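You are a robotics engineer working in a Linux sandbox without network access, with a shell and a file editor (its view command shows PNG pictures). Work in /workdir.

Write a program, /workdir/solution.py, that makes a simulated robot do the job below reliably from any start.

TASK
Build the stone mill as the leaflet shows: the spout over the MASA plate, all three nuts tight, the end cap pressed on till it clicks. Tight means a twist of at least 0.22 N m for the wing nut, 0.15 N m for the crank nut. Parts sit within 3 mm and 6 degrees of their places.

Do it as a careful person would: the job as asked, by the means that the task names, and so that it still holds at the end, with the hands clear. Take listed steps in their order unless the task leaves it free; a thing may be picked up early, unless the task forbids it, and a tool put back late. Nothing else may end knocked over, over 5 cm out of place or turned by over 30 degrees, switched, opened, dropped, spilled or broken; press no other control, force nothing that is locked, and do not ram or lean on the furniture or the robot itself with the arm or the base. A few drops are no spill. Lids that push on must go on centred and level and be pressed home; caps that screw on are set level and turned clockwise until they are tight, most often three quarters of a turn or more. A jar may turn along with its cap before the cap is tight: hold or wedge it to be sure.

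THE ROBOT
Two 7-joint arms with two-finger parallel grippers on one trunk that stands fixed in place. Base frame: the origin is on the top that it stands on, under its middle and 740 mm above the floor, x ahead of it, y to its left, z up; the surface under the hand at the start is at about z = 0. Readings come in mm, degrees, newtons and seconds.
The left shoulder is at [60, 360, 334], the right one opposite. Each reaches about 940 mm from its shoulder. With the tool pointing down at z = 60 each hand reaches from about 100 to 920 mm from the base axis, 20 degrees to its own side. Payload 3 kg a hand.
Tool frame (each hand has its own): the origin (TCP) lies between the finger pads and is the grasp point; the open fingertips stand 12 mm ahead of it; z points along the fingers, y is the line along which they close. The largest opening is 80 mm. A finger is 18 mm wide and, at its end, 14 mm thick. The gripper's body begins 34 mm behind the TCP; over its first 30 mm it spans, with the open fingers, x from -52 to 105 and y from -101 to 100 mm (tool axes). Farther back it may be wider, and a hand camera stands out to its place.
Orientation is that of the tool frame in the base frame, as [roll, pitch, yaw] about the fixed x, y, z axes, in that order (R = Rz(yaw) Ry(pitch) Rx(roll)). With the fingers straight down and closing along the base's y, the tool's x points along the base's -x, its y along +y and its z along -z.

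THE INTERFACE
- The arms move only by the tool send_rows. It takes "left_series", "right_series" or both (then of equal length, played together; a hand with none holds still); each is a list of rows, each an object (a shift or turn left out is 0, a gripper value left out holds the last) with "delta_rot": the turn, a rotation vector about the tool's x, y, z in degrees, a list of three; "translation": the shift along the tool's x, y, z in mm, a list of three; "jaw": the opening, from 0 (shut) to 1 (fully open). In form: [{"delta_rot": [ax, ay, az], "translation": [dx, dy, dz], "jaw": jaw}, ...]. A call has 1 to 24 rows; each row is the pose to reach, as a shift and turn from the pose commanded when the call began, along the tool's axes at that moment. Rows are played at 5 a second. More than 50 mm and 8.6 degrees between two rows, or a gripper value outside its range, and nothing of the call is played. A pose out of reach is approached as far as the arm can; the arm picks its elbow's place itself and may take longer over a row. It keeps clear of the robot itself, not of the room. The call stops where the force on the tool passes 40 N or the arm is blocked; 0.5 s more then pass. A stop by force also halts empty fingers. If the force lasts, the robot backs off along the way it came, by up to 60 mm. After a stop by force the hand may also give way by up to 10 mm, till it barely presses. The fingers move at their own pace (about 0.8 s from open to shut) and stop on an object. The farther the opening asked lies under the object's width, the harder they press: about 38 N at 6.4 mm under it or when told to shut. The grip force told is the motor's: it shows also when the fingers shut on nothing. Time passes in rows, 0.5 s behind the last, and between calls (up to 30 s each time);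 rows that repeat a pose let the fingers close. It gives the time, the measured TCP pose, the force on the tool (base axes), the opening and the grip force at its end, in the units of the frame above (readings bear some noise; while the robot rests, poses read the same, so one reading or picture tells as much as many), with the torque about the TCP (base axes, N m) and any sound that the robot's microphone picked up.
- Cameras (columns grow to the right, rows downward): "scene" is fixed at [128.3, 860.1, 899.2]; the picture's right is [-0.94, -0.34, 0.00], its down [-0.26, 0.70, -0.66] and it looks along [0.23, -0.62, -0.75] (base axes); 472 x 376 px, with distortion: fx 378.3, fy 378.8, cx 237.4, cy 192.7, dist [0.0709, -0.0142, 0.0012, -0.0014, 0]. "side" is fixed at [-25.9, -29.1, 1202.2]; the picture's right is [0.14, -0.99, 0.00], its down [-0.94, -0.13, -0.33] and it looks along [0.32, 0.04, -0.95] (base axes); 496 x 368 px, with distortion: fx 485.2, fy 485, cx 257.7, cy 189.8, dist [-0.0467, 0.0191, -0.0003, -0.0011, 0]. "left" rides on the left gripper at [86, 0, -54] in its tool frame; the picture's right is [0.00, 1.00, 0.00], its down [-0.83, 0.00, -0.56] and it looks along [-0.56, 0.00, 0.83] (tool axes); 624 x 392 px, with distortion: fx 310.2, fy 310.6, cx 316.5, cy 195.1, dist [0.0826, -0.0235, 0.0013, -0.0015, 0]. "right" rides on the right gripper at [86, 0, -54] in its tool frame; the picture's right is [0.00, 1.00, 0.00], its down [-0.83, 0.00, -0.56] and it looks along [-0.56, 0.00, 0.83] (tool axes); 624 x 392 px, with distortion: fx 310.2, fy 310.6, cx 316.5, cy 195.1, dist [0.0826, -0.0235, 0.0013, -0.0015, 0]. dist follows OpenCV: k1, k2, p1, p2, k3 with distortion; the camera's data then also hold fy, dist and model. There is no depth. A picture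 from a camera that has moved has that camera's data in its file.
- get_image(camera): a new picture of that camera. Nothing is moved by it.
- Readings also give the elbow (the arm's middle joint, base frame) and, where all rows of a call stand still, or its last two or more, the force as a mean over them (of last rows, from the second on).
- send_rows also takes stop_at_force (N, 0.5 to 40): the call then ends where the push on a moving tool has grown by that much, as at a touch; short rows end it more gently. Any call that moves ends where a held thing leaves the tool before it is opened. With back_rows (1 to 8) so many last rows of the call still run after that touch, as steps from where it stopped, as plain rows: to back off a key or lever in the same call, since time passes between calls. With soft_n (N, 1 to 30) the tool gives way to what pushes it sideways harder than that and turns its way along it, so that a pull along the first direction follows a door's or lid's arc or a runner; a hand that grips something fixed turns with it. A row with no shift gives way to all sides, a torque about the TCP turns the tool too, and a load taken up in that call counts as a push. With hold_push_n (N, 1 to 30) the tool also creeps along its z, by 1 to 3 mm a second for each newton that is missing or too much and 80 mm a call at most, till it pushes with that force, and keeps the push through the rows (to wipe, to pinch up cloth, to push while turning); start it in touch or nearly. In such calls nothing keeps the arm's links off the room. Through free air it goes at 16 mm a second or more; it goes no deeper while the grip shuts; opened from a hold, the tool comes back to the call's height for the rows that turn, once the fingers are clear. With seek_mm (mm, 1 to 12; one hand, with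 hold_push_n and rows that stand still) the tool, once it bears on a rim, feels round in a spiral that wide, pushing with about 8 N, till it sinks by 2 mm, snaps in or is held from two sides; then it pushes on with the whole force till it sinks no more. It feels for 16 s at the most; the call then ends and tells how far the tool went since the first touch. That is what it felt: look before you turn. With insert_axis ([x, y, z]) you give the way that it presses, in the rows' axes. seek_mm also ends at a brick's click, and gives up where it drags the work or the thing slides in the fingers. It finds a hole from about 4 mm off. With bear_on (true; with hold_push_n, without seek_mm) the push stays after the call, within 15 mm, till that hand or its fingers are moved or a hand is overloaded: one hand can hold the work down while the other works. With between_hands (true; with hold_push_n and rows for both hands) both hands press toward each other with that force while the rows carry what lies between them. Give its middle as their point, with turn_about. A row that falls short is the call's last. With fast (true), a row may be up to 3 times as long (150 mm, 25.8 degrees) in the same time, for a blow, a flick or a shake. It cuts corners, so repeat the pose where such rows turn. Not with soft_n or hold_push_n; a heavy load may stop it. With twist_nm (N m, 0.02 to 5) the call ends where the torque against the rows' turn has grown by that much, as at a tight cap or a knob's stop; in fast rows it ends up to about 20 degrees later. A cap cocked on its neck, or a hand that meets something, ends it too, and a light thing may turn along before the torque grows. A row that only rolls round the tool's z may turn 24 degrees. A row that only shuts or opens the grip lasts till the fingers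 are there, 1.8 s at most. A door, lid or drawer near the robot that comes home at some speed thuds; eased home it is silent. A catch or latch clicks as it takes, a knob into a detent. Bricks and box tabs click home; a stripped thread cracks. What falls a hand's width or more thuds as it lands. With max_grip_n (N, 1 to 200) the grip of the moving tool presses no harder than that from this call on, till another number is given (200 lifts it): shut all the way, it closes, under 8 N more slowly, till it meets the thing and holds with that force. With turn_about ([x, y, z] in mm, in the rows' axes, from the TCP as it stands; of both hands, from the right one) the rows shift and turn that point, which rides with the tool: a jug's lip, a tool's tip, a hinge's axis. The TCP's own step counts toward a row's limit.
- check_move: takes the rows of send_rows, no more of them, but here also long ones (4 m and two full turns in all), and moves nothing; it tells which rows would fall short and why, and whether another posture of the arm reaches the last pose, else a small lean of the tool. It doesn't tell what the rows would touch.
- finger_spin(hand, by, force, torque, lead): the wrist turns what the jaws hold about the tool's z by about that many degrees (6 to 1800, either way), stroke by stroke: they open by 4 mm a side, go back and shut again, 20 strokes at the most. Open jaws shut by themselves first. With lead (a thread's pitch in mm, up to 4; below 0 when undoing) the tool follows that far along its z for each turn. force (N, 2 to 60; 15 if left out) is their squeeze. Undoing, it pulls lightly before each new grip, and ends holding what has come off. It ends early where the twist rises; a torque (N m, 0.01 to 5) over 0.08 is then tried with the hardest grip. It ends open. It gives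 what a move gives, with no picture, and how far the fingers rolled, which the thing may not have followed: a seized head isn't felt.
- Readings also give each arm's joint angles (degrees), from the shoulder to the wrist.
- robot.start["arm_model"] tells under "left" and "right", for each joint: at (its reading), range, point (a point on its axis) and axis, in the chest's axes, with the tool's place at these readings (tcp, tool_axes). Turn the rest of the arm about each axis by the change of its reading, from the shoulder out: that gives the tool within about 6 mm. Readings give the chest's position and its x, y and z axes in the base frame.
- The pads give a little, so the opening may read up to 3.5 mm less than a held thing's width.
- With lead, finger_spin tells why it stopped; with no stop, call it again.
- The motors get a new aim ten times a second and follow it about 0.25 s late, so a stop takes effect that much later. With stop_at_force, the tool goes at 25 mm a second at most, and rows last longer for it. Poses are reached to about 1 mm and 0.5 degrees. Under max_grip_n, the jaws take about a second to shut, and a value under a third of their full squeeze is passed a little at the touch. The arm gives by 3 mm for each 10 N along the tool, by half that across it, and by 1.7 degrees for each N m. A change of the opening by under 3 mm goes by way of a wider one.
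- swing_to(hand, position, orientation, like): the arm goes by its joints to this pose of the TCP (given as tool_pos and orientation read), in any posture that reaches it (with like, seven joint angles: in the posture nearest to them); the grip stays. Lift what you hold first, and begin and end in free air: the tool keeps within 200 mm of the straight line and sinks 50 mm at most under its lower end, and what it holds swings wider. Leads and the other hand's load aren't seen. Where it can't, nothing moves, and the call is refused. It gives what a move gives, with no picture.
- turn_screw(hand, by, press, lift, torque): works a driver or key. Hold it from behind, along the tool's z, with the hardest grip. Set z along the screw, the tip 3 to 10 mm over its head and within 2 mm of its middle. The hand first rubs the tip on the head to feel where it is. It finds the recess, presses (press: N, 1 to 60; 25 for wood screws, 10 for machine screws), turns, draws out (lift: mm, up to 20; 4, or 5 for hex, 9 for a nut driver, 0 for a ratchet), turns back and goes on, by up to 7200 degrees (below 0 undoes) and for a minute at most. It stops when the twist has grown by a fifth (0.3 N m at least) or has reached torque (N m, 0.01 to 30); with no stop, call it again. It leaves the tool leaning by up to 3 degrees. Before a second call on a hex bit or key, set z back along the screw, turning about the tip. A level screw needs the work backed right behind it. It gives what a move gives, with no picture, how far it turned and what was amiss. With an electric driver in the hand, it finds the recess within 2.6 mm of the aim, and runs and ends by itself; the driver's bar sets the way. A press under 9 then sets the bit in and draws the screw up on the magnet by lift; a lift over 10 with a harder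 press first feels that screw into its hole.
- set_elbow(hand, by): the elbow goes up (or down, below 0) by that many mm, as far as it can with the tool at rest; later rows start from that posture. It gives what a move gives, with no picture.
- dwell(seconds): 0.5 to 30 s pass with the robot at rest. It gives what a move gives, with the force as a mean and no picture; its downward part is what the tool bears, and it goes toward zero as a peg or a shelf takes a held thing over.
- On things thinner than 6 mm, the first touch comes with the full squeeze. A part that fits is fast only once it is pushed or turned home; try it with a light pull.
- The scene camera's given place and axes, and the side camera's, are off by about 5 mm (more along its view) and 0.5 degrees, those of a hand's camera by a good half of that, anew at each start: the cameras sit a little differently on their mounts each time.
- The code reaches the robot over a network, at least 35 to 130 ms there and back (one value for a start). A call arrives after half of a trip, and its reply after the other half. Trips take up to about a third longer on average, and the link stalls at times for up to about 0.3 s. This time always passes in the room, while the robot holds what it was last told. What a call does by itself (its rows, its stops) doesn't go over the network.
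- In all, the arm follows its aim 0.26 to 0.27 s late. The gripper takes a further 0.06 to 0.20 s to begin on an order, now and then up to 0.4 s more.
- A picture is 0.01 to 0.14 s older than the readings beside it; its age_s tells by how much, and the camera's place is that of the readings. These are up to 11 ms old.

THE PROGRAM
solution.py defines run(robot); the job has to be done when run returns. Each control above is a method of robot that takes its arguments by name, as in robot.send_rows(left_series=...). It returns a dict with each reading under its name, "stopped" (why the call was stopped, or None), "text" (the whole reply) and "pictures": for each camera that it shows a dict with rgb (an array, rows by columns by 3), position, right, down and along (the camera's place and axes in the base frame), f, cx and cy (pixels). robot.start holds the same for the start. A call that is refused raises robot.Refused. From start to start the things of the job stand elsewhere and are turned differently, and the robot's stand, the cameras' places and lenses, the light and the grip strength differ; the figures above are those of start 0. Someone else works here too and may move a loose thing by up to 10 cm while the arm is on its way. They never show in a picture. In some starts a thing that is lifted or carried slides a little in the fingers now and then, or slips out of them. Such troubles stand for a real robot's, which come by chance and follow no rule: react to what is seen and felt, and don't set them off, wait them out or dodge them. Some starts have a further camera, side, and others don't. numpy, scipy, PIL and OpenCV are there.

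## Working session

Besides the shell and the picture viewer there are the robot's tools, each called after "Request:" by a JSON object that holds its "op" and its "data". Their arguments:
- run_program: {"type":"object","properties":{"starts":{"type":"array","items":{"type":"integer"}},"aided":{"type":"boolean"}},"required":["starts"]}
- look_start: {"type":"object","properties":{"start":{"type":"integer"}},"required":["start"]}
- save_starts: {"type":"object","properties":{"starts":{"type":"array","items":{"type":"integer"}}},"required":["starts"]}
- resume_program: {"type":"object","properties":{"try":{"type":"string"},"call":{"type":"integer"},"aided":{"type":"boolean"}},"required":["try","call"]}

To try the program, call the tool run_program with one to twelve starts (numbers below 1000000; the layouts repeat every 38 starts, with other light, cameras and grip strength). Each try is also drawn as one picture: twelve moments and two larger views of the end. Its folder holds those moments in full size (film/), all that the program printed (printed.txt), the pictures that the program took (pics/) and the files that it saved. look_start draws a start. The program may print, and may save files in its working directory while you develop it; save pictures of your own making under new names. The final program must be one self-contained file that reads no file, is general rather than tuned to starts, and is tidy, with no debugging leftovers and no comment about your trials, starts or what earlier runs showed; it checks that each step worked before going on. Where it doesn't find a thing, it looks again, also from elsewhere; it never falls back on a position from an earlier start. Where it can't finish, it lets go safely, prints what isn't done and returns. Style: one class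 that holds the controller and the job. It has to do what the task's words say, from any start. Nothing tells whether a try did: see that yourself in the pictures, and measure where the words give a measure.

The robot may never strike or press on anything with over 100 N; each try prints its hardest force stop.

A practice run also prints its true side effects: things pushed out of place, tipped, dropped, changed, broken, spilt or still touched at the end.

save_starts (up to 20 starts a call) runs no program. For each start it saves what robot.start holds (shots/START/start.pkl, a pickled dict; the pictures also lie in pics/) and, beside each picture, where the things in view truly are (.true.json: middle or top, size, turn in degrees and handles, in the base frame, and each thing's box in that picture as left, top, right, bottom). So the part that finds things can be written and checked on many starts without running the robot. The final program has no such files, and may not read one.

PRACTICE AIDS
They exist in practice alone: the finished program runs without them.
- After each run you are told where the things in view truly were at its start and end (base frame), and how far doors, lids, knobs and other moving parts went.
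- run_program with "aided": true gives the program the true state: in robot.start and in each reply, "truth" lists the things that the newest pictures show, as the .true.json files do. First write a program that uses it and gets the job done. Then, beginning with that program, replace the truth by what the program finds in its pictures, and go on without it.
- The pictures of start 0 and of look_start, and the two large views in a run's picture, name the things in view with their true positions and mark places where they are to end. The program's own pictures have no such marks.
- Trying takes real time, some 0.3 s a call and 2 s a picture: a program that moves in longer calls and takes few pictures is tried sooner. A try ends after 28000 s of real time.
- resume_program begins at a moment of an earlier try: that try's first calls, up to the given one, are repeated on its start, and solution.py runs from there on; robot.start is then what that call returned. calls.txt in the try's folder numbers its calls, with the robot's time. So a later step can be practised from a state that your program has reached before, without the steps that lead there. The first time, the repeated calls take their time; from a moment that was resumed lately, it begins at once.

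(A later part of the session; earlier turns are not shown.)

View /workdir/runs/026_start47/film.png

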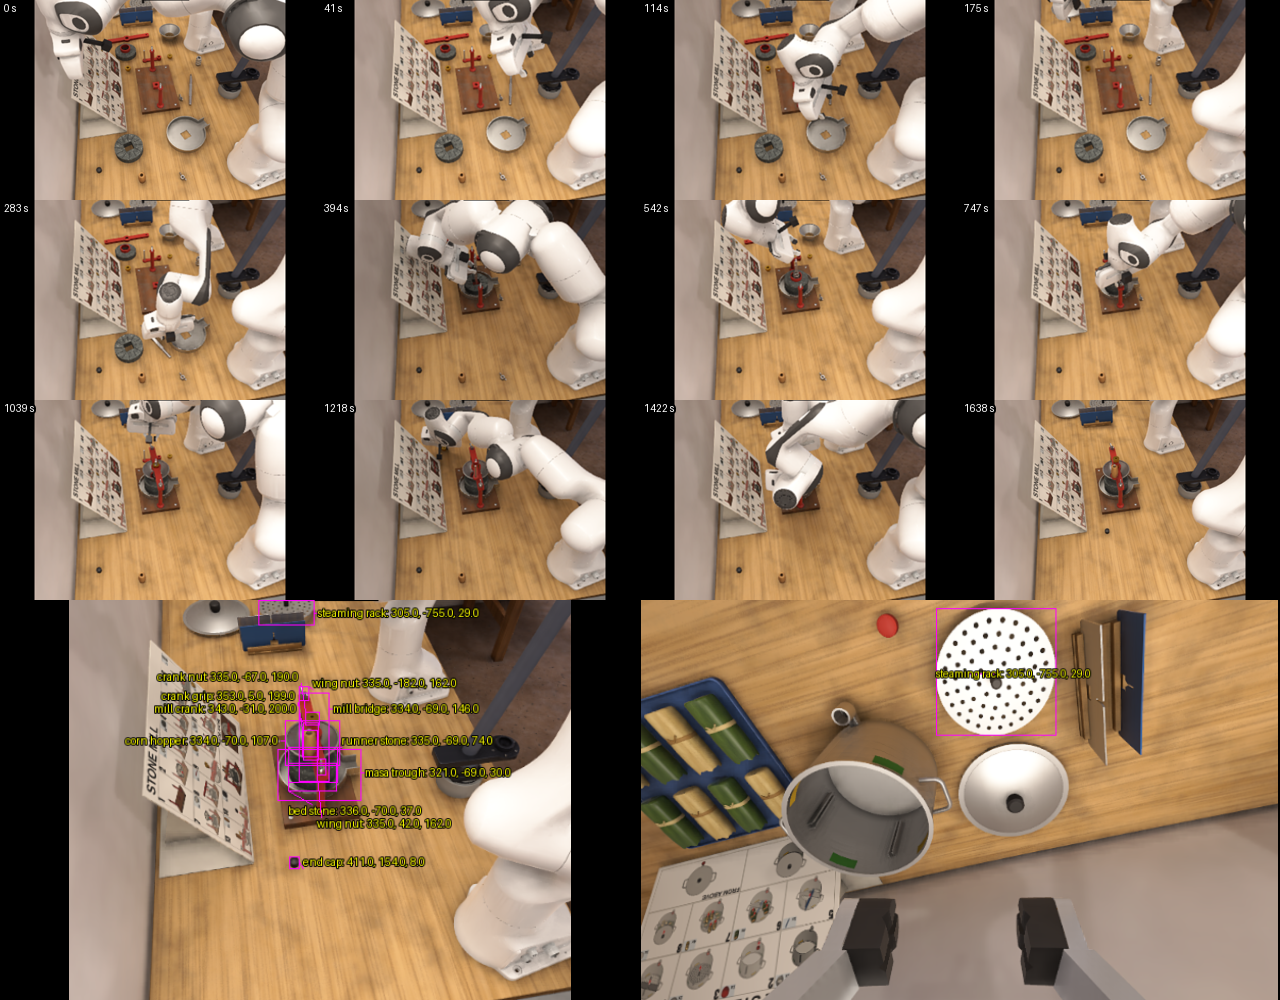

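```bash
cd /workdir; wc -l src/*.py; cat src/a_geom.py src/b_parts.py
```

```text
   146 src/a_geom.py
    55 src/b_parts.py
   159 src/c_arm.py
   285 src/d_vision.py
   198 src/e_find.py
   108 src/f_kinds.py
   340 src/m_motion.py
   247 src/n_see.py
   205 src/o_plan.py
    42 src/p_steps.py
   496 src/q_work.py
  2281 total
"""Builds the stone mill of the leaflet with two arms and their hand cameras.

Lengths are in mm, angles in degrees, poses are 4x4 matrices in the base frame.
A part's own frame has z along its hole and its origin in its underside.
"""
from contextlib import suppress
from itertools import product
from types import SimpleNamespace as Record

import cv2
import numpy as np
from scipy import ndimage
from scipy.sparse.csgraph import dijkstra
from scipy.spatial.transform import Rotation

inv, norm = np.linalg.inv, np.linalg.norm


# ---------------------------------------------------------------- poses

def shift(x=0.0, y=0.0, z=0.0):
    pose = np.eye(4)
    pose[:3, 3] = x, y, z
    return pose


def turn(x=0.0, y=0.0, z=0.0):
    """The pose turned by a rotation vector."""
    pose = np.eye(4)
    pose[:3, :3] = Rotation.from_rotvec([x, y, z], degrees=True).as_matrix()
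    return pose


def twist(six):
    return shift(*six[:3]) @ turn(*six[3:6])


def untwist(pose):
    return np.r_[pose[:3, 3], Rotation.from_matrix(pose[:3, :3]).as_rotvec(degrees=True)]


def apply(pose, points):
    return np.asarray(points, float) @ pose[:3, :3].T + pose[:3, 3]


def unit(vectors):
    return vectors / np.maximum(norm(vectors, axis=-1, keepdims=True), 1e-9)


def yaw_of(pose):
    return np.degrees(np.arctan2(pose[1, 0], pose[0, 0]))


def tilt_of(pose):
    return np.degrees(np.arccos(np.clip(pose[2, 2], -1, 1)))


def wrap(angle, period=360.0):
    return (angle + period / 2) % period - period / 2


def raised(pose, height):
    return shift(z=height) @ pose


def between(start, end, share):
    return start @ twist(share * untwist(inv(start) @ end))


DOWN = turn(y=180)
MOUNT = shift(86, 0, -54) @ turn(z=90) @ turn(x=-34.23)


# ---------------------------------------------------------------- solids

def loft(sections, y=0.0, hole=False):
    """A solid through sections (z, x of the middle, half length, half width, radius)."""
    return Record(sections=np.array(sections, float), y=y, hole=hole)


def lathe(profile, x=0.0, y=0.0, hole=False):
    """A round solid through (z, radius) pairs."""
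    return loft([(z, x, 0, 0, r) for z, r in profile], y, hole)


def square(profile, hole=False):
    """A square solid through (z, half side) pairs."""
    return loft([(z, 0, h, h, 0) for z, h in profile], 0.0, hole)


def block(xs, ys, zs, hole=False):
    section = (np.mean(xs), np.ptp(xs) / 2, np.ptp(ys) / 2, 0)
    return loft([(z, *section) for z in zs], np.mean(ys), hole)


def solid(*lofts):
    """A shape made by adding and cutting away the lofts in turn."""
    corners = []
    for piece in lofts:
        z, x, hx, hy, r = piece.sections.T
        if not piece.hole:
            corners += [(min(x - hx - r), piece.y - max(hy + r), z[0]),
                        (max(x + hx + r), piece.y + max(hy + r), z[-1])]
    low, high = np.min(corners, 0), np.max(corners, 0)
    return Record(lofts=lofts, low=low, high=high, middle=(low + high) / 2, edges=None)


def loft_distance(piece, points):
    zs, xs, hxs, hys, rs = piece.sections.T
    z = points[..., 2]
    a = np.abs(points[..., 0] - np.interp(z, zs, xs)) - np.interp(z, zs, hxs)
    b = np.abs(points[..., 1] - piece.y) - np.interp(z, zs, hys)
    side = (np.hypot(np.maximum(a, 0), np.maximum(b, 0)) + np.minimum(np.maximum(a, b), 0)
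            - np.interp(z, zs, rs))
    slopes = (np.abs(np.diff(hxs + rs)) + np.abs(np.diff(xs))) / np.diff(zs)
    if slopes.any():
        segment = np.clip(np.searchsorted(zs, z) - 1, 0, len(slopes) - 1)
        side = side / np.hypot(1, np.minimum(slopes, 1.5))[segment]
    ends = np.maximum(zs[0] - z, z - zs[-1])
    return np.hypot(np.maximum(side, 0), np.maximum(ends, 0)) + np.minimum(np.maximum(side, ends), 0)


def distance(shape, points):
    """Signed distance of points, given in the shape's frame, from its surface."""
    result = np.inf
    for piece in shape.lofts:
        gap = loft_distance(piece, points)
        result = np.maximum(result, -gap) if piece.hole else np.minimum(result, gap)
    return result


def body_distance(bodies, points, reach):
    """Distance of points from the nearest (shape, pose); exact only up to reach."""
    result = np.full(points.shape[:-1], 1e3)
    for shape, pose in bodies:
        local = (points - pose[:3, 3]) @ pose[:3, :3]
        near = np.maximum(shape.low - local, local - shape.high).max(-1) < reach
        if near.any():
            result[near] = np.minimum(result[near], distance(shape, local[near]))
    return result


def row_of_balls(start, end, radius, spacing=None):
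    start, end = np.array(start, float), np.array(end, float)
    count = int(np.ceil(norm(end - start) / (spacing or radius))) + 1
    return np.c_[np.linspace(start, end, count), np.full(count, radius)]


# ---------------------------------------------------------------- the parts

def bore(profile, make=lathe, through=True):
    """A hole that opens upward and, if through, downward too."""
    (low, first), (high, last) = profile[0], profile[-1]
    return make([(low - 20, first)] * through + list(profile) + [(high + 20, last)], hole=True)


def post(y):
    return [lathe([(18, 15.7), (21.5, 15.7), (29, 9), (133, 8.7), (136.4, 10.8), (140, 10.8)], y=y),
            lathe([(140, 3.9), (164, 3.9), (165, 3.1)], y=y)]


def wing(side):
    return loft([(3.2, side * 7.5, 1.5, 2, 0), (11.3, side * 11.5, 5.5, 2, 0), (14.8, side * 13, 5, 2, 0),
                 (20.7, side * 15.3, 2.5, 2, 0)])


POST_Y = 112
BASE = solid(block((-85, 85), (-135, 135), (0, 18)), square([(18, 16), (31, 16)]), square([(31, 14.8), (34, 14.8)]),
             *post(POST_Y), *post(-POST_Y), bore([(4, 6.35), (31, 6.35)], through=False), bore([(31, 7.4), (34, 7.4)], through=False),
             *[lathe([(18, 5.5), (19, 5.3)], x, y) for x, y in product((-68, 68), (-118, 118))])
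TROUGH = solid(lathe([(0, 79.6), (24, 79.6)]), block((-108, -70), (-21, 21), (0, 24)),
               bore([(3.5, 76.6), (24, 76.6)], through=False), block((-130, -60), (-18, 18), (3.5, 24, 44), hole=True),
               bore([(0, 16.5), (3.5, 16.5)], square))
BED = solid(lathe([(0, 55.1), (30.2, 55.1)]), bore([(0, 16.7), (30.2, 16.7)], square))
SPINDLE = solid(lathe([(0, 4.5), (2.5, 6), (49, 6)]), square([(49, 6), (122, 6), (124, 5)]), lathe([(124, 6), (162, 6)]),
                square([(162, 4.2), (178, 4.2)]), lathe([(178, 3), (190, 3)]))
RUNNER = solid(lathe([(0, 55), (22.7, 55), (25.9, 49.1), (26.7, 26)]), lathe([(26, 25.9), (42.4, 25.9), (43.6, 24)]),
               bore([(0, 21), (43.6, 21)]), block((-21.5, 21.5), (-4.9, 4.9), (2, 13.9)), square([(2, 10.3), (14, 10.3)]),
               bore([(2, 7.1), (14, 7.1)], square))
WORM = solid(lathe([(0, 12.2), (45, 12.2)]), lathe([(45, 11), (50, 11)]), bore([(0, 6.65), (50, 6.65)], square))
HOPPER = solid(lathe([(0, 29.5), (18.5, 29.5), (50, 58.9), (54, 58.9)]), bore([(0, 26.3), (18.5, 26.3), (50, 54.4), (54, 54.4)]))
BRIDGE = solid(block((-125.5, 125.5), (-13, 13), (0, 12)), lathe([(0, 21), (12, 21)]), bore([(0, 9.1), (12, 9.1)]),
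               *[lathe([(z, 4.1) for z in (-20, 0, 12, 32)], x, hole=True) for x in (-POST_Y, POST_Y)])
BUSH = solid(lathe([(0, 7.8), (2.5, 7.8)]), lathe([(2.5, 9), (13, 9)]), lathe([(13, 14), (22, 14)]), bore([(0, 6.2), (22, 6.2)]))
WING_NUT = solid(lathe([(0, 8.9), (12, 7.55)]), wing(1), wing(-1), bore([(0, 4.1), (12, 4.1)]))
CRANK_ARM = 75.5
CRANK = solid(lathe([(0, 12), (18, 12)]), block((-CRANK_ARM, 0), (-8, 8), (0, 9.3)),
              lathe([(0, 12), (9.3, 12)], -CRANK_ARM), lathe([(9.3, 3.75), (73.3, 3.75)], -CRANK_ARM),
              bore([(0, 4.5), (18, 4.5)], square))
CRANK_NUT = solid(lathe([(0, 8.5), (5.5, 8.5)]), lathe([(5.5, 13), (16, 13)]), bore([(0, 3), (16, 3)]))
GRIP = solid(lathe([(0, 10.5), (8, 12.6), (28, 13.8), (47, 12.3), (55.3, 10.5)]), bore([(0, 5), (55.3, 5)]))
CAP = solid(lathe([(0, 8.4), (1.2, 9.4), (13.6, 9.4), (15.8, 5.7)]))
LEAFLET = solid(block((-96, 96), (-210, 210), (0, 3)), loft([(0, -94, 2, 210, 0), (265, 56, 2, 210, 0)]),
                loft([(0, 0, 90, 140, 0), (200, 25, 5, 140, 0)]))
SPINDLE_FOOT, CRANK_FOOT = 4.0, 163.7
NUT_HOME = {"wing nut": 152.0, "crank nut": 182.0}
DROOP = 4.0
UNSEEN = solid(block((150, 900), (-1200, 1400), (0, 280)))
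ORDER = ("trough", "bed stone", "spindle", "runner stone", "feed worm", "hopper", "bridge", "bush", "first wing nut",
         "second wing nut", "crank", "crank nut", "grip", "end cap")
KEEP_FREE = solid(block((-150, 110), (-135, 135), (0, 50)))
```

```bash
cd /workdir; cat src/q_work.py
```

```text
    # ------------------------------------------------------------ taking and putting

    def note(self, *what):
        pass

    def held_body(self, view):
        load = self.load[view.hand]
        return [(load.part.shape, view.tool @ load.pose)] if load else []

    def localise(self, view):
        """Corrects the view's and the tool's pose by where the base shows in the view."""
        screens = [body for body in self.bodies() if body[0] is not BASE] + self.held_body(view)
        base, support = fit_pose([view], BASE, self.base, (1.2, 1.2, 1, 0.12, 0.12, 0.12), screens, shift(*view.tool[:3, 3]), 1)
        self.note("drift", untwist(inv(self.base) @ base), support)
        if support > 0.25:
            view.camera, view.tool = self.base @ inv(base) @ view.camera, self.base @ inv(base) @ view.tool
            self.bias[view.hand] = view.tool @ inv(view.reading)
        return view

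    def fit_held(self, view, pose, spread, searches):
        """The held part's pose in the tool's frame that suits the view best, and its support."""
        shape = self.load[view.hand].part.shape
        fitted, support = fit_pose([view], shape, view.tool @ pose, spread, self.bodies(), view.tool, searches)
        return inv(view.tool) @ fitted, support

    def check_hold(self, view):
        """Follows the held part where it has slid or swung in the fingers."""
        load = self.load[view.hand]
        pivot = load.part.kind.pivot
        seen, support = self.fit_held(view, load.seen, SNUG, 1)
        first = support
        for angles, gain in (((0,), 1.15), ((-9, 9, -18, 18, -27, 27, -36, 36), 1.4)):
            if support < (1.0 if len(angles) == 1 else 0.62) * load.support:
                fits = [self.fit_held(view, turn(y=angle) @ load.seen, (3, 0.5, 3, pivot / 3, max(pivot, abs(angle) / 4), pivot / 2.5), 2)
                        for angle in angles]
                best = max(fits, key=lambda fit: fit[1])
                if best[1] > gain * support + 0.02:
                    seen, support = best
        self.note("slid", untwist(seen @ inv(load.seen)), first, support, load.support)
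        load.pose, load.seen = seen @ inv(load.seen) @ load.pose, seen
        if support < 0.3 * load.support:
            raise Trouble(f"the {load.part.name} does not sit in the fingers as it did")
        return view

    def confirm(self, part, views, spread, least=0.1):
        """Fits the part's pose to the views; the last of them has to bear it out."""
        before, part.trail = part.pose, [apply(part.pose, part.shape.middle)]
        self.refit(part, views, spread)
        score = self.score(part, views[-1:])
        self.note("confirm", untwist(inv(before) @ part.pose), score)
        if score < least and part.seated:
            part.pose = before
        elif score < least:
            part.pose = None
            raise Trouble(f"the {part.name} is not where it was")

    def come_down(self, part, move):
        """Brings the open fingers to the part, and looks at it twice on the way."""
        hand, grasp = move.hand, move.grasp
        part.tried = [(hand, part.pose @ grasp.pose), (hand, move.pose @ grasp.pose)]
        self.set_jaws(hand, grasp.opening)
        self.travel(hand, move.pick_joints)
        rise, views = self.pick_rise(part), [self.look(hand)]
        self.confirm(part, views, ON_TABLE)
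        goal = part.pose @ grasp.pose
        self.glide(hand, (raised(goal, rise), 5), (raised(goal, 7), 5), stop_at_force=6)
        self.confirm(part, views + [self.look(hand)], NEAR_TABLE, 0.06)
        self.glide(hand, (part.pose @ grasp.pose, 2), stop_at_force=5)

    def take_hold(self, part, move):
        hand, grasp = move.hand, move.grasp
        self.come_down(part, move)
        self.set_jaws(hand, 0)
        if abs(self.opening(hand) - grasp.width) > 2.5 + grasp.width / 15:
            self.set_jaws(hand, grasp.opening)
            raise Trouble(f"the fingers missed the {part.name}")
        part.pose = shift(*grasp.offset * self.tool(hand)[:3, 1]) @ part.pose

    def rake(self, part):
        move = self.plan_rake(part)
        if np.isinf(move.cost):
            raise Trouble(f"no hand can get behind the {part.name}")
        way = move.pose @ inv(part.pose)
        self.come_down(part, move)
        self.glide(move.hand, (way @ self.commanded(move.hand), 4), stop_at_force=12)
        part.pose = shift(*-4 * unit(way[:3, 3])) @ way @ part.pose
        self.glide(move.hand, (shift(*-3 * unit(way[:3, 3])) @ self.tool(move.hand), 3))
        self.release(move.hand, move.grasp.opening, self.pick_rise(part))
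        self.confirm(part, [self.look(move.hand)], ON_TABLE)

    def pick(self, part, move):
        hand, rise = move.hand, self.pick_rise(part)
        self.take_hold(part, move)
        view = self.look(hand)
        self.refit(part, [view])
        load = Record(part=part, pose=inv(view.tool) @ part.pose, grasp=move.grasp, opening=self.opening(hand))
        self.load[hand], part.on_mill = load, False
        load.seen, load.support = self.fit_held(view, load.pose, SNUG, 0)
        self.note("grasp", untwist(load.pose @ move.grasp.pose), load.support, self.opening(hand))
        self.glide(hand, (raised(self.commanded(hand), rise), 12))
        load.weight = -self.state[hand + "_force"][2]

    def holding(self, hand, pose):
        """The tool pose that puts the held part at this pose."""
        return pose @ inv(self.load[hand].pose)

    def carried(self, hand):
        return self.tool(hand) @ self.load[hand].pose

    def carry(self, move, poses, rise):
        """Takes the held part to above its place, or to another of the poses if it has slid; returns the place and a view."""
        hand, load = move.hand, self.load[move.hand]
        for _ in range(4):
            self.travel(hand, move.place_joints)
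            view = self.check_hold(self.look(hand))
            if norm(untwist(load.pose @ move.grasp.pose)) < 6:
                return move.pose, view
            move = self.plan_carry(hand, poses, rise)
            if np.isinf(move.cost):
                break
        raise Trouble(f"the {load.part.name} has slid too far in the fingers")

    def release(self, hand, opening, rise):
        self.load[hand] = None
        if all(self.set_jaws(hand, opening) for _ in range(3)):
            raise Trouble(f"the {hand} hand could not let go")
        self.glide(hand, (raised(self.tool(hand), 15), 5), (raised(self.tool(hand), rise), 15))

    def put_down(self, part, move):
        hand = move.hand
        pose = self.carry(move, like_poses(move.pose, part.kind), 40)[0]
        self.glide(hand, *[(self.holding(hand, raised(pose, height)), pace) for height, pace in ((7, 5), (-4, 1))], stop_at_force=3)
        part.pose = pose
        part.relays += 1
        self.release(hand, move.grasp.opening, self.pick_rise(part))
        self.confirm(part, [self.look(hand)], ON_TABLE)

    # ------------------------------------------------------------ seating a part

    def sight_mate(self, view):
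        """Fits the lean and the turn of the spindle, or of the crank once that is on."""
        spindle, crank, held = self.parts["spindle"], self.parts["crank"], self.held_body(view)
        if crank.seated:
            pose, support = fit_pose([view], CRANK, crank.pose, (0.5, 0.5, 0.5, 0.5, 1, 3), self.bodies(["crank"]) + held)
            self.note("mate", untwist(inv(self.base) @ pose), support)
            if support > 0.15:
                self.place_crank(pose)
        elif spindle.seated:
            lean = 0.05 if self.parts["bush"].seated else 0.5
            upright = shift(*self.base[:2, 3], SPINDLE_FOOT) @ turn(z=yaw_of(spindle.pose))
            spindle.pose, support = fit_pose([view], SPINDLE, upright, (0.3, 0.3, 0.1, lean, lean, 6), self.bodies(["spindle"]) + held)
            self.note("mate", untwist(inv(self.base) @ spindle.pose), support)

    def place_crank(self, pose):
        moved = pose @ inv(self.parts["crank"].pose)
        for part in (self.parts[name] for name in ("crank", "grip", "end cap")):
            if part.seated:
                part.pose = moved @ part.pose

    def find_crank(self):
        """Looks from above how far the crank has turned."""
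        crank, hub = self.parts["crank"], raised(self.base, CRANK_FOOT)
        self.fixtures["unseen"] = (solid(lathe([(0, 95), (90, 95)])), hub)
        try:
            views = [self.localise(view) for view in self.look_from_above(self.HANDS, hub[:3, 3], 250, (86, 74, 62))]
        finally:
            del self.fixtures["unseen"]
        screens = self.bodies(["crank", "grip", "end cap"])
        fits = [fit_pose(views, CRANK, hub @ turn(z=angle), (0.3, 0.3, 0.5, 0.3, 2, 4), screens, searches=1) for angle in range(0, 360, 8)]
        pose, support = max(fits, key=lambda fit: fit[1])
        self.note("crank", untwist(inv(self.base) @ pose), yaw_of(crank.pose), yaw_of(pose), support, np.array([fit[1] for fit in fits]))
        if support < 0.2:
            raise Trouble("the crank is not to be seen on the spindle")
        self.place_crank(pose)

    def feel_in(self, hand, seat, way):
        """Lets the held part sink along its way. Where it comes to stand on a rim, it is rubbed round and set on anew."""
        load = self.load[hand]
        sort, near = load.part.kind, min(5, (way[-1, 2] - seat[2, 3]) / 2.2)
        loose = self.parts["spindle"].seated and not self.parts["bush"].seated and sort is not KINDS["bridge"]

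        def tool_at(height, offset):
            x, y = (np.interp(height, way[:, 2], way[:, k]) + offset[k] for k in (0, 1))
            return self.holding(hand, shift(x, y, height) @ turn(z=offset[2]) @ shift(*-seat[:3, 3]) @ seat)

        middle, stalls, height = np.zeros(3), 0, self.carried(hand)[2, 3]
        for _ in range(60):
            rows = int(np.clip((height - seat[2, 3]) / (0.4 * sort.push) + (1 if sort.short else 3), 3, 12 if sort.push < 4 else 20))
            offsets = np.zeros((rows, 3))
            if stalls and (stalls % 3 != 0 if loose else stalls % 4 == 0):
                offsets = np.tile(self.random.normal(size=3) * (1, 1, sort.slack) * min(0.4 + 0.12 * stalls, 2), (7, 1))
                self.glide(hand, (raised(self.commanded(hand), 3.5), 4), (tool_at(height + 3, middle + offsets[0]), 4))
            elif stalls:
                offsets = spiral(min(0.8 + 0.7 * stalls, 3.5), sort.slack * min(stalls / 2, 2), self.random.uniform(0, 7))
            poses = [tool_at(height, middle + offset) for offset in offsets]
            if norm(untwist(inv(self.commanded(hand)) @ poses[0])[3:]) > 7:
                self.glide(hand, (poses[0], 4))
            self.bear_down(hand, poses, sort.push)
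            force = np.array(self.state[hand + "_force"]) + (0, 0, load.weight)
            sunk, height = height - self.carried(hand)[2, 3], self.carried(hand)[2, 3]
            self.note("felt", stalls, height - seat[2, 3], middle + offsets[-1], force)
            stalled = sunk < 0.25 * sort.push * len(offsets) and (sunk < 1.8 or force[2] > sort.push / 2)
            if height - seat[2, 3] < (near if stalled else 2.5 if sort.short else -np.inf):
                return
            if height < seat[2, 3] - 4:
                raise Trouble(f"the {load.part.name} went past its seat")
            if sunk > 1.8:
                middle, stalls = middle + offsets[-1], 0
            stalls += stalled
            if norm(force[:2]) > 2.5:
                middle[:2] += force[:2] / 6 + 0.4 * unit(force[:2])
            if stalled and stalls % 3 == 0:
                self.check_hold(self.localise(self.look(hand)))
                height = self.carried(hand)[2, 3]
            if stalls > 14:
                break
        raise Trouble(f"the {load.part.name} would not go down")

    def seat(self, part, move):
        """Takes the held part to its seat; returns the pose that it is to have there."""
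        hand, step = move.hand, self.step_for(part)
        seat, view = self.carry(move, [move.pose] if part.sort == "crank" else step.poses, step.rise)
        for height, options in ((10, {}), (3, dict(stop_at_force=8))):
            self.sight_mate(self.localise(view or self.check_hold(self.look(hand))))
            step, view = self.step_for(part), None
            seat = min(step.poses, key=lambda pose: norm(untwist(inv(seat) @ pose)))
            self.glide(hand, (self.holding(hand, shift(*step.way[-1] + (0, 0, height) - seat[:3, 3]) @ seat), 10), **options)
        if step.free:
            self.glide(hand, (raised(self.commanded(hand), -step.free), 5), stop_at_force=5)
        self.feel_in(hand, seat, step.way)
        self.note("seated at", untwist(inv(self.base) @ self.carried(hand)))
        return seat @ shift(z=-step.short)

    def check_seat(self, part, hand):
        """Looks whether the part lies where it belongs; if it doesn't, notes where it is."""
        view = self.localise(self.look(hand))
        if part.sort in ("grip", "end cap"):
            self.sight_mate(view)
        seat, others = part.pose, self.bodies([part.name])
        fits = [fit_pose([view], part.shape, seat, (1.2, 1.2, 1.2, 1, 1, 3), others)]
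        if fits[0][1] < 0.45:
            fits += [fit_pose([view], part.shape, raised(seat, height), (2, 2, 3, 2, 2, 6), others) for height in range(0, 140, 8)]
        pose, support = max(fits, key=lambda fit: fit[1] * (1.3 if fit is fits[0] else 1))
        miss = untwist(inv(seat) @ pose)
        self.note("lies at", untwist(inv(self.base) @ pose), miss, support)
        part.pose, part.trail = (pose if support > 0.22 else None), [seat[:3, 3]]
        if part.pose is None or norm(miss[:3]) > 3 or norm(miss[3:5]) > 4:
            part.seated, part.on_mill = False, part.pose is not None
            raise Trouble(f"the {part.name} is not in its seat")

    # ------------------------------------------------------------ nuts and the cap

    def free_turn(self, hand, part):
        """How far the tool can roll back and ahead; over the crank nut its body has to stay clear of the pin."""
        arm, span, off = self.arms[hand], 180, 0
        if part.sort == "crank nut":
            span, off = NUT_STROKE, wrap(yaw_of(self.tool(hand)) - yaw_of(self.parts["crank"].pose), 180)
        low, high = np.sort((arm.limits[:, 6] - self.joints(hand)[6]) * np.sign(arm.axes[6] @ arm.tool[:3, 2]))
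        return max(min(-low - 10, span - off), 0), min(high - 10, span + off)

    def roll(self, hand, part, angle, pace, torque):
        """Turns the gripped nut clockwise while bearing down on it; tells if its twist reached the torque."""
        count, before = int(np.ceil(angle / pace)), self.tool(hand)
        poses = [self.commanded(hand) @ turn(z=angle * k / count) for k in range(1, count + 1)]
        stopped = self.bear_down(hand, poses, 3, twist_nm=torque)
        moved = np.r_[np.array(self.state[hand + "_force"][:2]) / 20, self.tool(hand)[2, 3] - before[2, 3]]
        part.pose = shift(*moved) @ part.pose @ turn(z=yaw_of(self.tool(hand)) - yaw_of(before))
        self.note("stroke", angle, wrap(yaw_of(before) - yaw_of(self.tool(hand)) - 150) + 150, torque, part.pose[:3, 3] - self.base[:3, 3], self.state[hand + "_moment"], self.state[hand + "_force"], self.opening(hand), stopped and stopped[:50])
        return "torque" in (stopped or "") or self.state[hand + "_moment"][2] > 0.75 * torque

    def regrip(self, hand, part, grasp, back):
        """Lets go of the nut, rolls back and grips it again."""
        over_nut = shift(*part.pose[:3, 3] + grasp.pose[:3, 3]) @ turn(z=yaw_of(self.commanded(hand) @ DOWN)) @ DOWN
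        centred, count = inv(self.commanded(hand)) @ over_nut, int(np.ceil(back / 23.5))
        steps = [np.eye(4), centred] + [centred @ turn(z=-back * k / count) for k in range(1, count + 1)]
        self.play(hand, steps + steps[-1:], [part_span(part.shape) + 12] * len(steps) + [0])
        if abs(self.opening(hand) - grasp.width) > 4:
            raise Trouble(f"the fingers lost their grip on the {part.name}")

    def screw_down(self, part, move, strokes):
        """Runs the gripped nut down in quick strokes until it is snug, then turns it slowly; tells if it got tight."""
        hand, snug = move.hand, False
        for _ in range(strokes):
            ahead = self.free_turn(hand, part)[1]
            if ahead > 45 and snug:
                if self.roll(hand, part, min(ahead, 66), 3, 0.4 if part.sort == "wing nut" else 0.32):
                    return True
                snug = False
            elif ahead > 25 and not snug:
                snug = self.roll(hand, part, ahead, 22.5, 0.15)
            back = self.free_turn(hand, part)[0]
            self.regrip(hand, part, move.grasp, back - back % 180 if part.kind.period else back)
        return False

    def tighten(self, part, move):
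        tight = self.screw_down(part, move, 40)
        self.release(move.hand, part_span(part.shape) + 12, 40)
        if not tight:
            raise Trouble(f"the {part.name} would not get tight")

    def tighten_wing_nut(self, part):
        """Takes hold of a wing nut that is already on its thread, and tightens it."""
        spots = self.stations(part, [part.pose], [grasp for grasp in part.kind.grasps if grasp.exact], self.pick_rise(part))
        move = self.best_transfer(spots, spots, self.transfer_costs(spots, spots), True)
        if np.isinf(move.cost):
            raise Trouble(f"no hand can get at the {part.name} to tighten it")
        self.take_hold(part, move)
        self.tighten(part, move)
        self.check_nut(part, move.hand)

    def tighten_crank_nut(self, part):
        """One hand tightens the nut while the other forks the crank's pin, so that the spindle can't turn along."""
        crank = self.parts["crank"].pose
        move = self.plan_pair(crank)
        self.note("pair", vars(move))
        if np.isinf(move.cost):
            raise Trouble("no hand can hold the crank while the other turns its nut")
        helper, fork = move.helper, move.fork
        part.pose = raised(move.pose, part.pose[2, 3] - move.pose[2, 3])
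        self.take_hold(part, move)
        self.set_jaws(helper, fork.opening)
        self.travel(helper, move.fork_joints)
        try:
            self.glide(helper, (crank @ fork.pose @ shift(z=-70), 10), (crank @ fork.pose, 5), stop_at_force=5)
            self.set_jaws(helper, 0)
            if abs(self.opening(helper) - fork.width) > 3:
                raise Trouble("the fingers missed the crank's pin")
            self.set_jaws(helper, fork.width + 4)
            self.tighten(part, move)
        finally:
            self.set_jaws(helper, fork.opening)
            self.glide(helper, (crank @ fork.pose @ shift(z=-70), 10))
        self.check_nut(part, move.hand)

    def check_nut(self, part, hand):
        """Looks whether the nut has gone all the way down."""
        view, home = self.localise(self.look(hand)), NUT_HOME[part.sort]
        fits = [fit_pose([view], part.shape, raised(part.pose, home + height - part.pose[2, 3]), (1, 1, 1.5, 0.1, 0.1, 15),
                         self.bodies([part.name])) for height in (0, 3.5, 7)]
        part.pose, support = max(fits, key=lambda fit: fit[1] * (1.3 if fit is fits[0] else 1))
        self.note("nut lies at", untwist(inv(self.base) @ part.pose), [fit[1] for fit in fits])
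        if part.pose[2, 3] > home + 3:
            raise Trouble(f"the {part.name} has stuck on its thread")

    def clicked(self):
        return any("snap" in sound or "click" in sound for sound in self.sounds)

    def press_home(self, hand):
        for force in (12, 22, 32):
            if not self.clicked():
                self.glide(hand, (raised(self.tool(hand), -4 - force / 3), 1), stop_at_force=force)
        self.note("sounds", self.sounds)

    # ------------------------------------------------------------ the job

    def fit_part(self, part):
        """Takes the part one stage further; tells if it is fitted."""
        if self.parts["crank"].seated and (part.sort != "crank nut" or part.seated):
            self.find_crank()
        if part.seated:
            (self.tighten_wing_nut if part.sort == "wing nut" else self.tighten_crank_nut)(part)
            return True
        if part.sort == "bridge" and not part.on_mill and self.hold_cost(part) > 12:
            self.rake(part)
            return False
        step = self.step_for(part)
        move = self.plan_transfer(part, step)
        hand = move.hand
        self.note("plan", part.name, move.hand, move.final, move.cost, untwist(move.grasp.pose @ DOWN))
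        self.pick(part, move)
        if not move.final:
            self.put_down(part, move)
            return False
        self.sounds = []
        part.pose = self.seat(part, move)
        if part.sort == "end cap":
            self.press_home(hand)
            part.pose = raised(part.pose, -1)
        if part.sort == "crank":
            part.pose = part.pose @ turn(y=-DROOP)
        if part.sort in NUT_HOME:
            part.pose, part.seated, self.load[hand] = self.carried(hand), True, None
        if part.sort == "wing nut":
            self.tighten(part, move)
            self.check_nut(part, hand)
            return True
        if part.sort == "crank nut":
            self.screw_down(part, move, 4)
            self.release(hand, move.grasp.opening, 40)
            return False
        part.seated = True
        self.release(hand, move.grasp.opening, step.rise)
        self.check_seat(part, hand)
        return True

    def withdraw(self, hand):
        """Lifts the hand straight up, clear of the mill if it is over it."""
        tool, load = self.tool(hand), self.load[hand]
        middle = self.carried(hand) if load else tool
        height = 225 if norm(middle[:2, 3] - self.base[:2, 3]) < 150 else 70
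        if not load and self.gripping(hand):
            self.set_jaws(hand, self.opening(hand) + 30)
        if middle[2, 3] < height:
            self.glide(hand, (raised(tool, height - middle[2, 3]), 5), stop_at_force=20)

    def set_aside(self, hand):
        part = self.load[hand].part
        for poses in self.free_poses(part):
            move = self.plan_carry(hand, np.concatenate([like_poses(pose, part.kind) for pose in poses]), 40)
            if move.cost < 10:
                return self.put_down(part, move)
        raise Trouble(f"there is no place to put the {part.name} down")

    def free_hand(self, hand):
        self.withdraw(hand)
        if self.load[hand]:
            self.set_aside(hand)

    def persist(self, part, work):
        """Repeats a piece of work until it tells that it is done, and picks up the thread after any trouble."""
        troubles = []
        for _ in range(12):
            try:
                for hand in self.HANDS if self.shaken else ():
                    self.free_hand(hand)
                self.shaken = False
                if part.pose is None:
                    self.search(part)
                if work(part):
                    return
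            except self.troubles as error:
                self.note("TROUBLE", error)
                troubles, self.shaken = troubles + [str(error)], True
                part.shunned, part.tried = part.shunned + part.tried, []
                if troubles.count(str(error)) > (1 if "nowhere" in str(error) else 3):
                    break
        raise Trouble(troubles[-1] if troubles else f"the {part.name} could not be brought to its seat")

    def hold_cost(self, part):
        return self.least_cost(self.holds(part))

    def make_room(self):
        """Moves aside those parts which the growing mill would put out of reach."""
        places, later = [part.pose for part in self.parts.values()], []
        for part in self.parts.values():
            step = self.step_for(part)
            near = part.pose is not None and norm((apply(part.pose, part.shape.middle) - self.base[:3, 3])[:2]) < 300
            ends = self.seat_stations(part, step) if near and part.sort != "trough" else None
            if ends and ends.grasps:
                cost = self.plan_direct(part, ends).cost - ends.costs.min() if part.sort == "spindle" else self.hold_cost(part)
                later.append((part, ends, cost))
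            part.pose, part.seated = raised(step.poses[0], -step.short), True
        for part, place in zip(self.parts.values(), places):
            part.pose, part.seated = place, False
        for part, ends, cost in later:
            self.note("room", part.name, cost, self.hold_cost(part))
            if cost > max(self.hold_cost(part) + 2, 5):
                with suppress(Trouble):
                    self.persist(part, lambda _: self.move_aside(part, ends))

    def move_aside(self, part, ends):
        move = self.plan_relay(part, ends)
        if np.isfinite(move.cost):
            self.pick(part, move)
            self.put_down(part, move)
        return True

    def build(self):
        """Fits the parts in the leaflet's order; it stops at a part that can't be brought to its seat."""
        self.survey()
        self.make_room()
        for part in self.parts.values():
            try:
                self.persist(part, self.fit_part)
                part.done = part.sort != "end cap" or self.clicked()
            except Trouble as trouble:
                if not part.seated:
                    raise
                print(f"Going on, although {trouble}.")

    def run(self):
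        try:
            self.build()
        except self.troubles as trouble:
            print(f"Giving up: {trouble}.")
        finally:
            for step, hand in product((self.free_hand, self.park), self.HANDS):
                with suppress(*self.troubles):
                    step(hand)
        undone = [name for name, part in self.parts.items() if not part.done]
        print("Not done: " + ", ".join(undone) if undone else "The mill is built.")


def run(robot):
    MillBuilder(robot).run()
```

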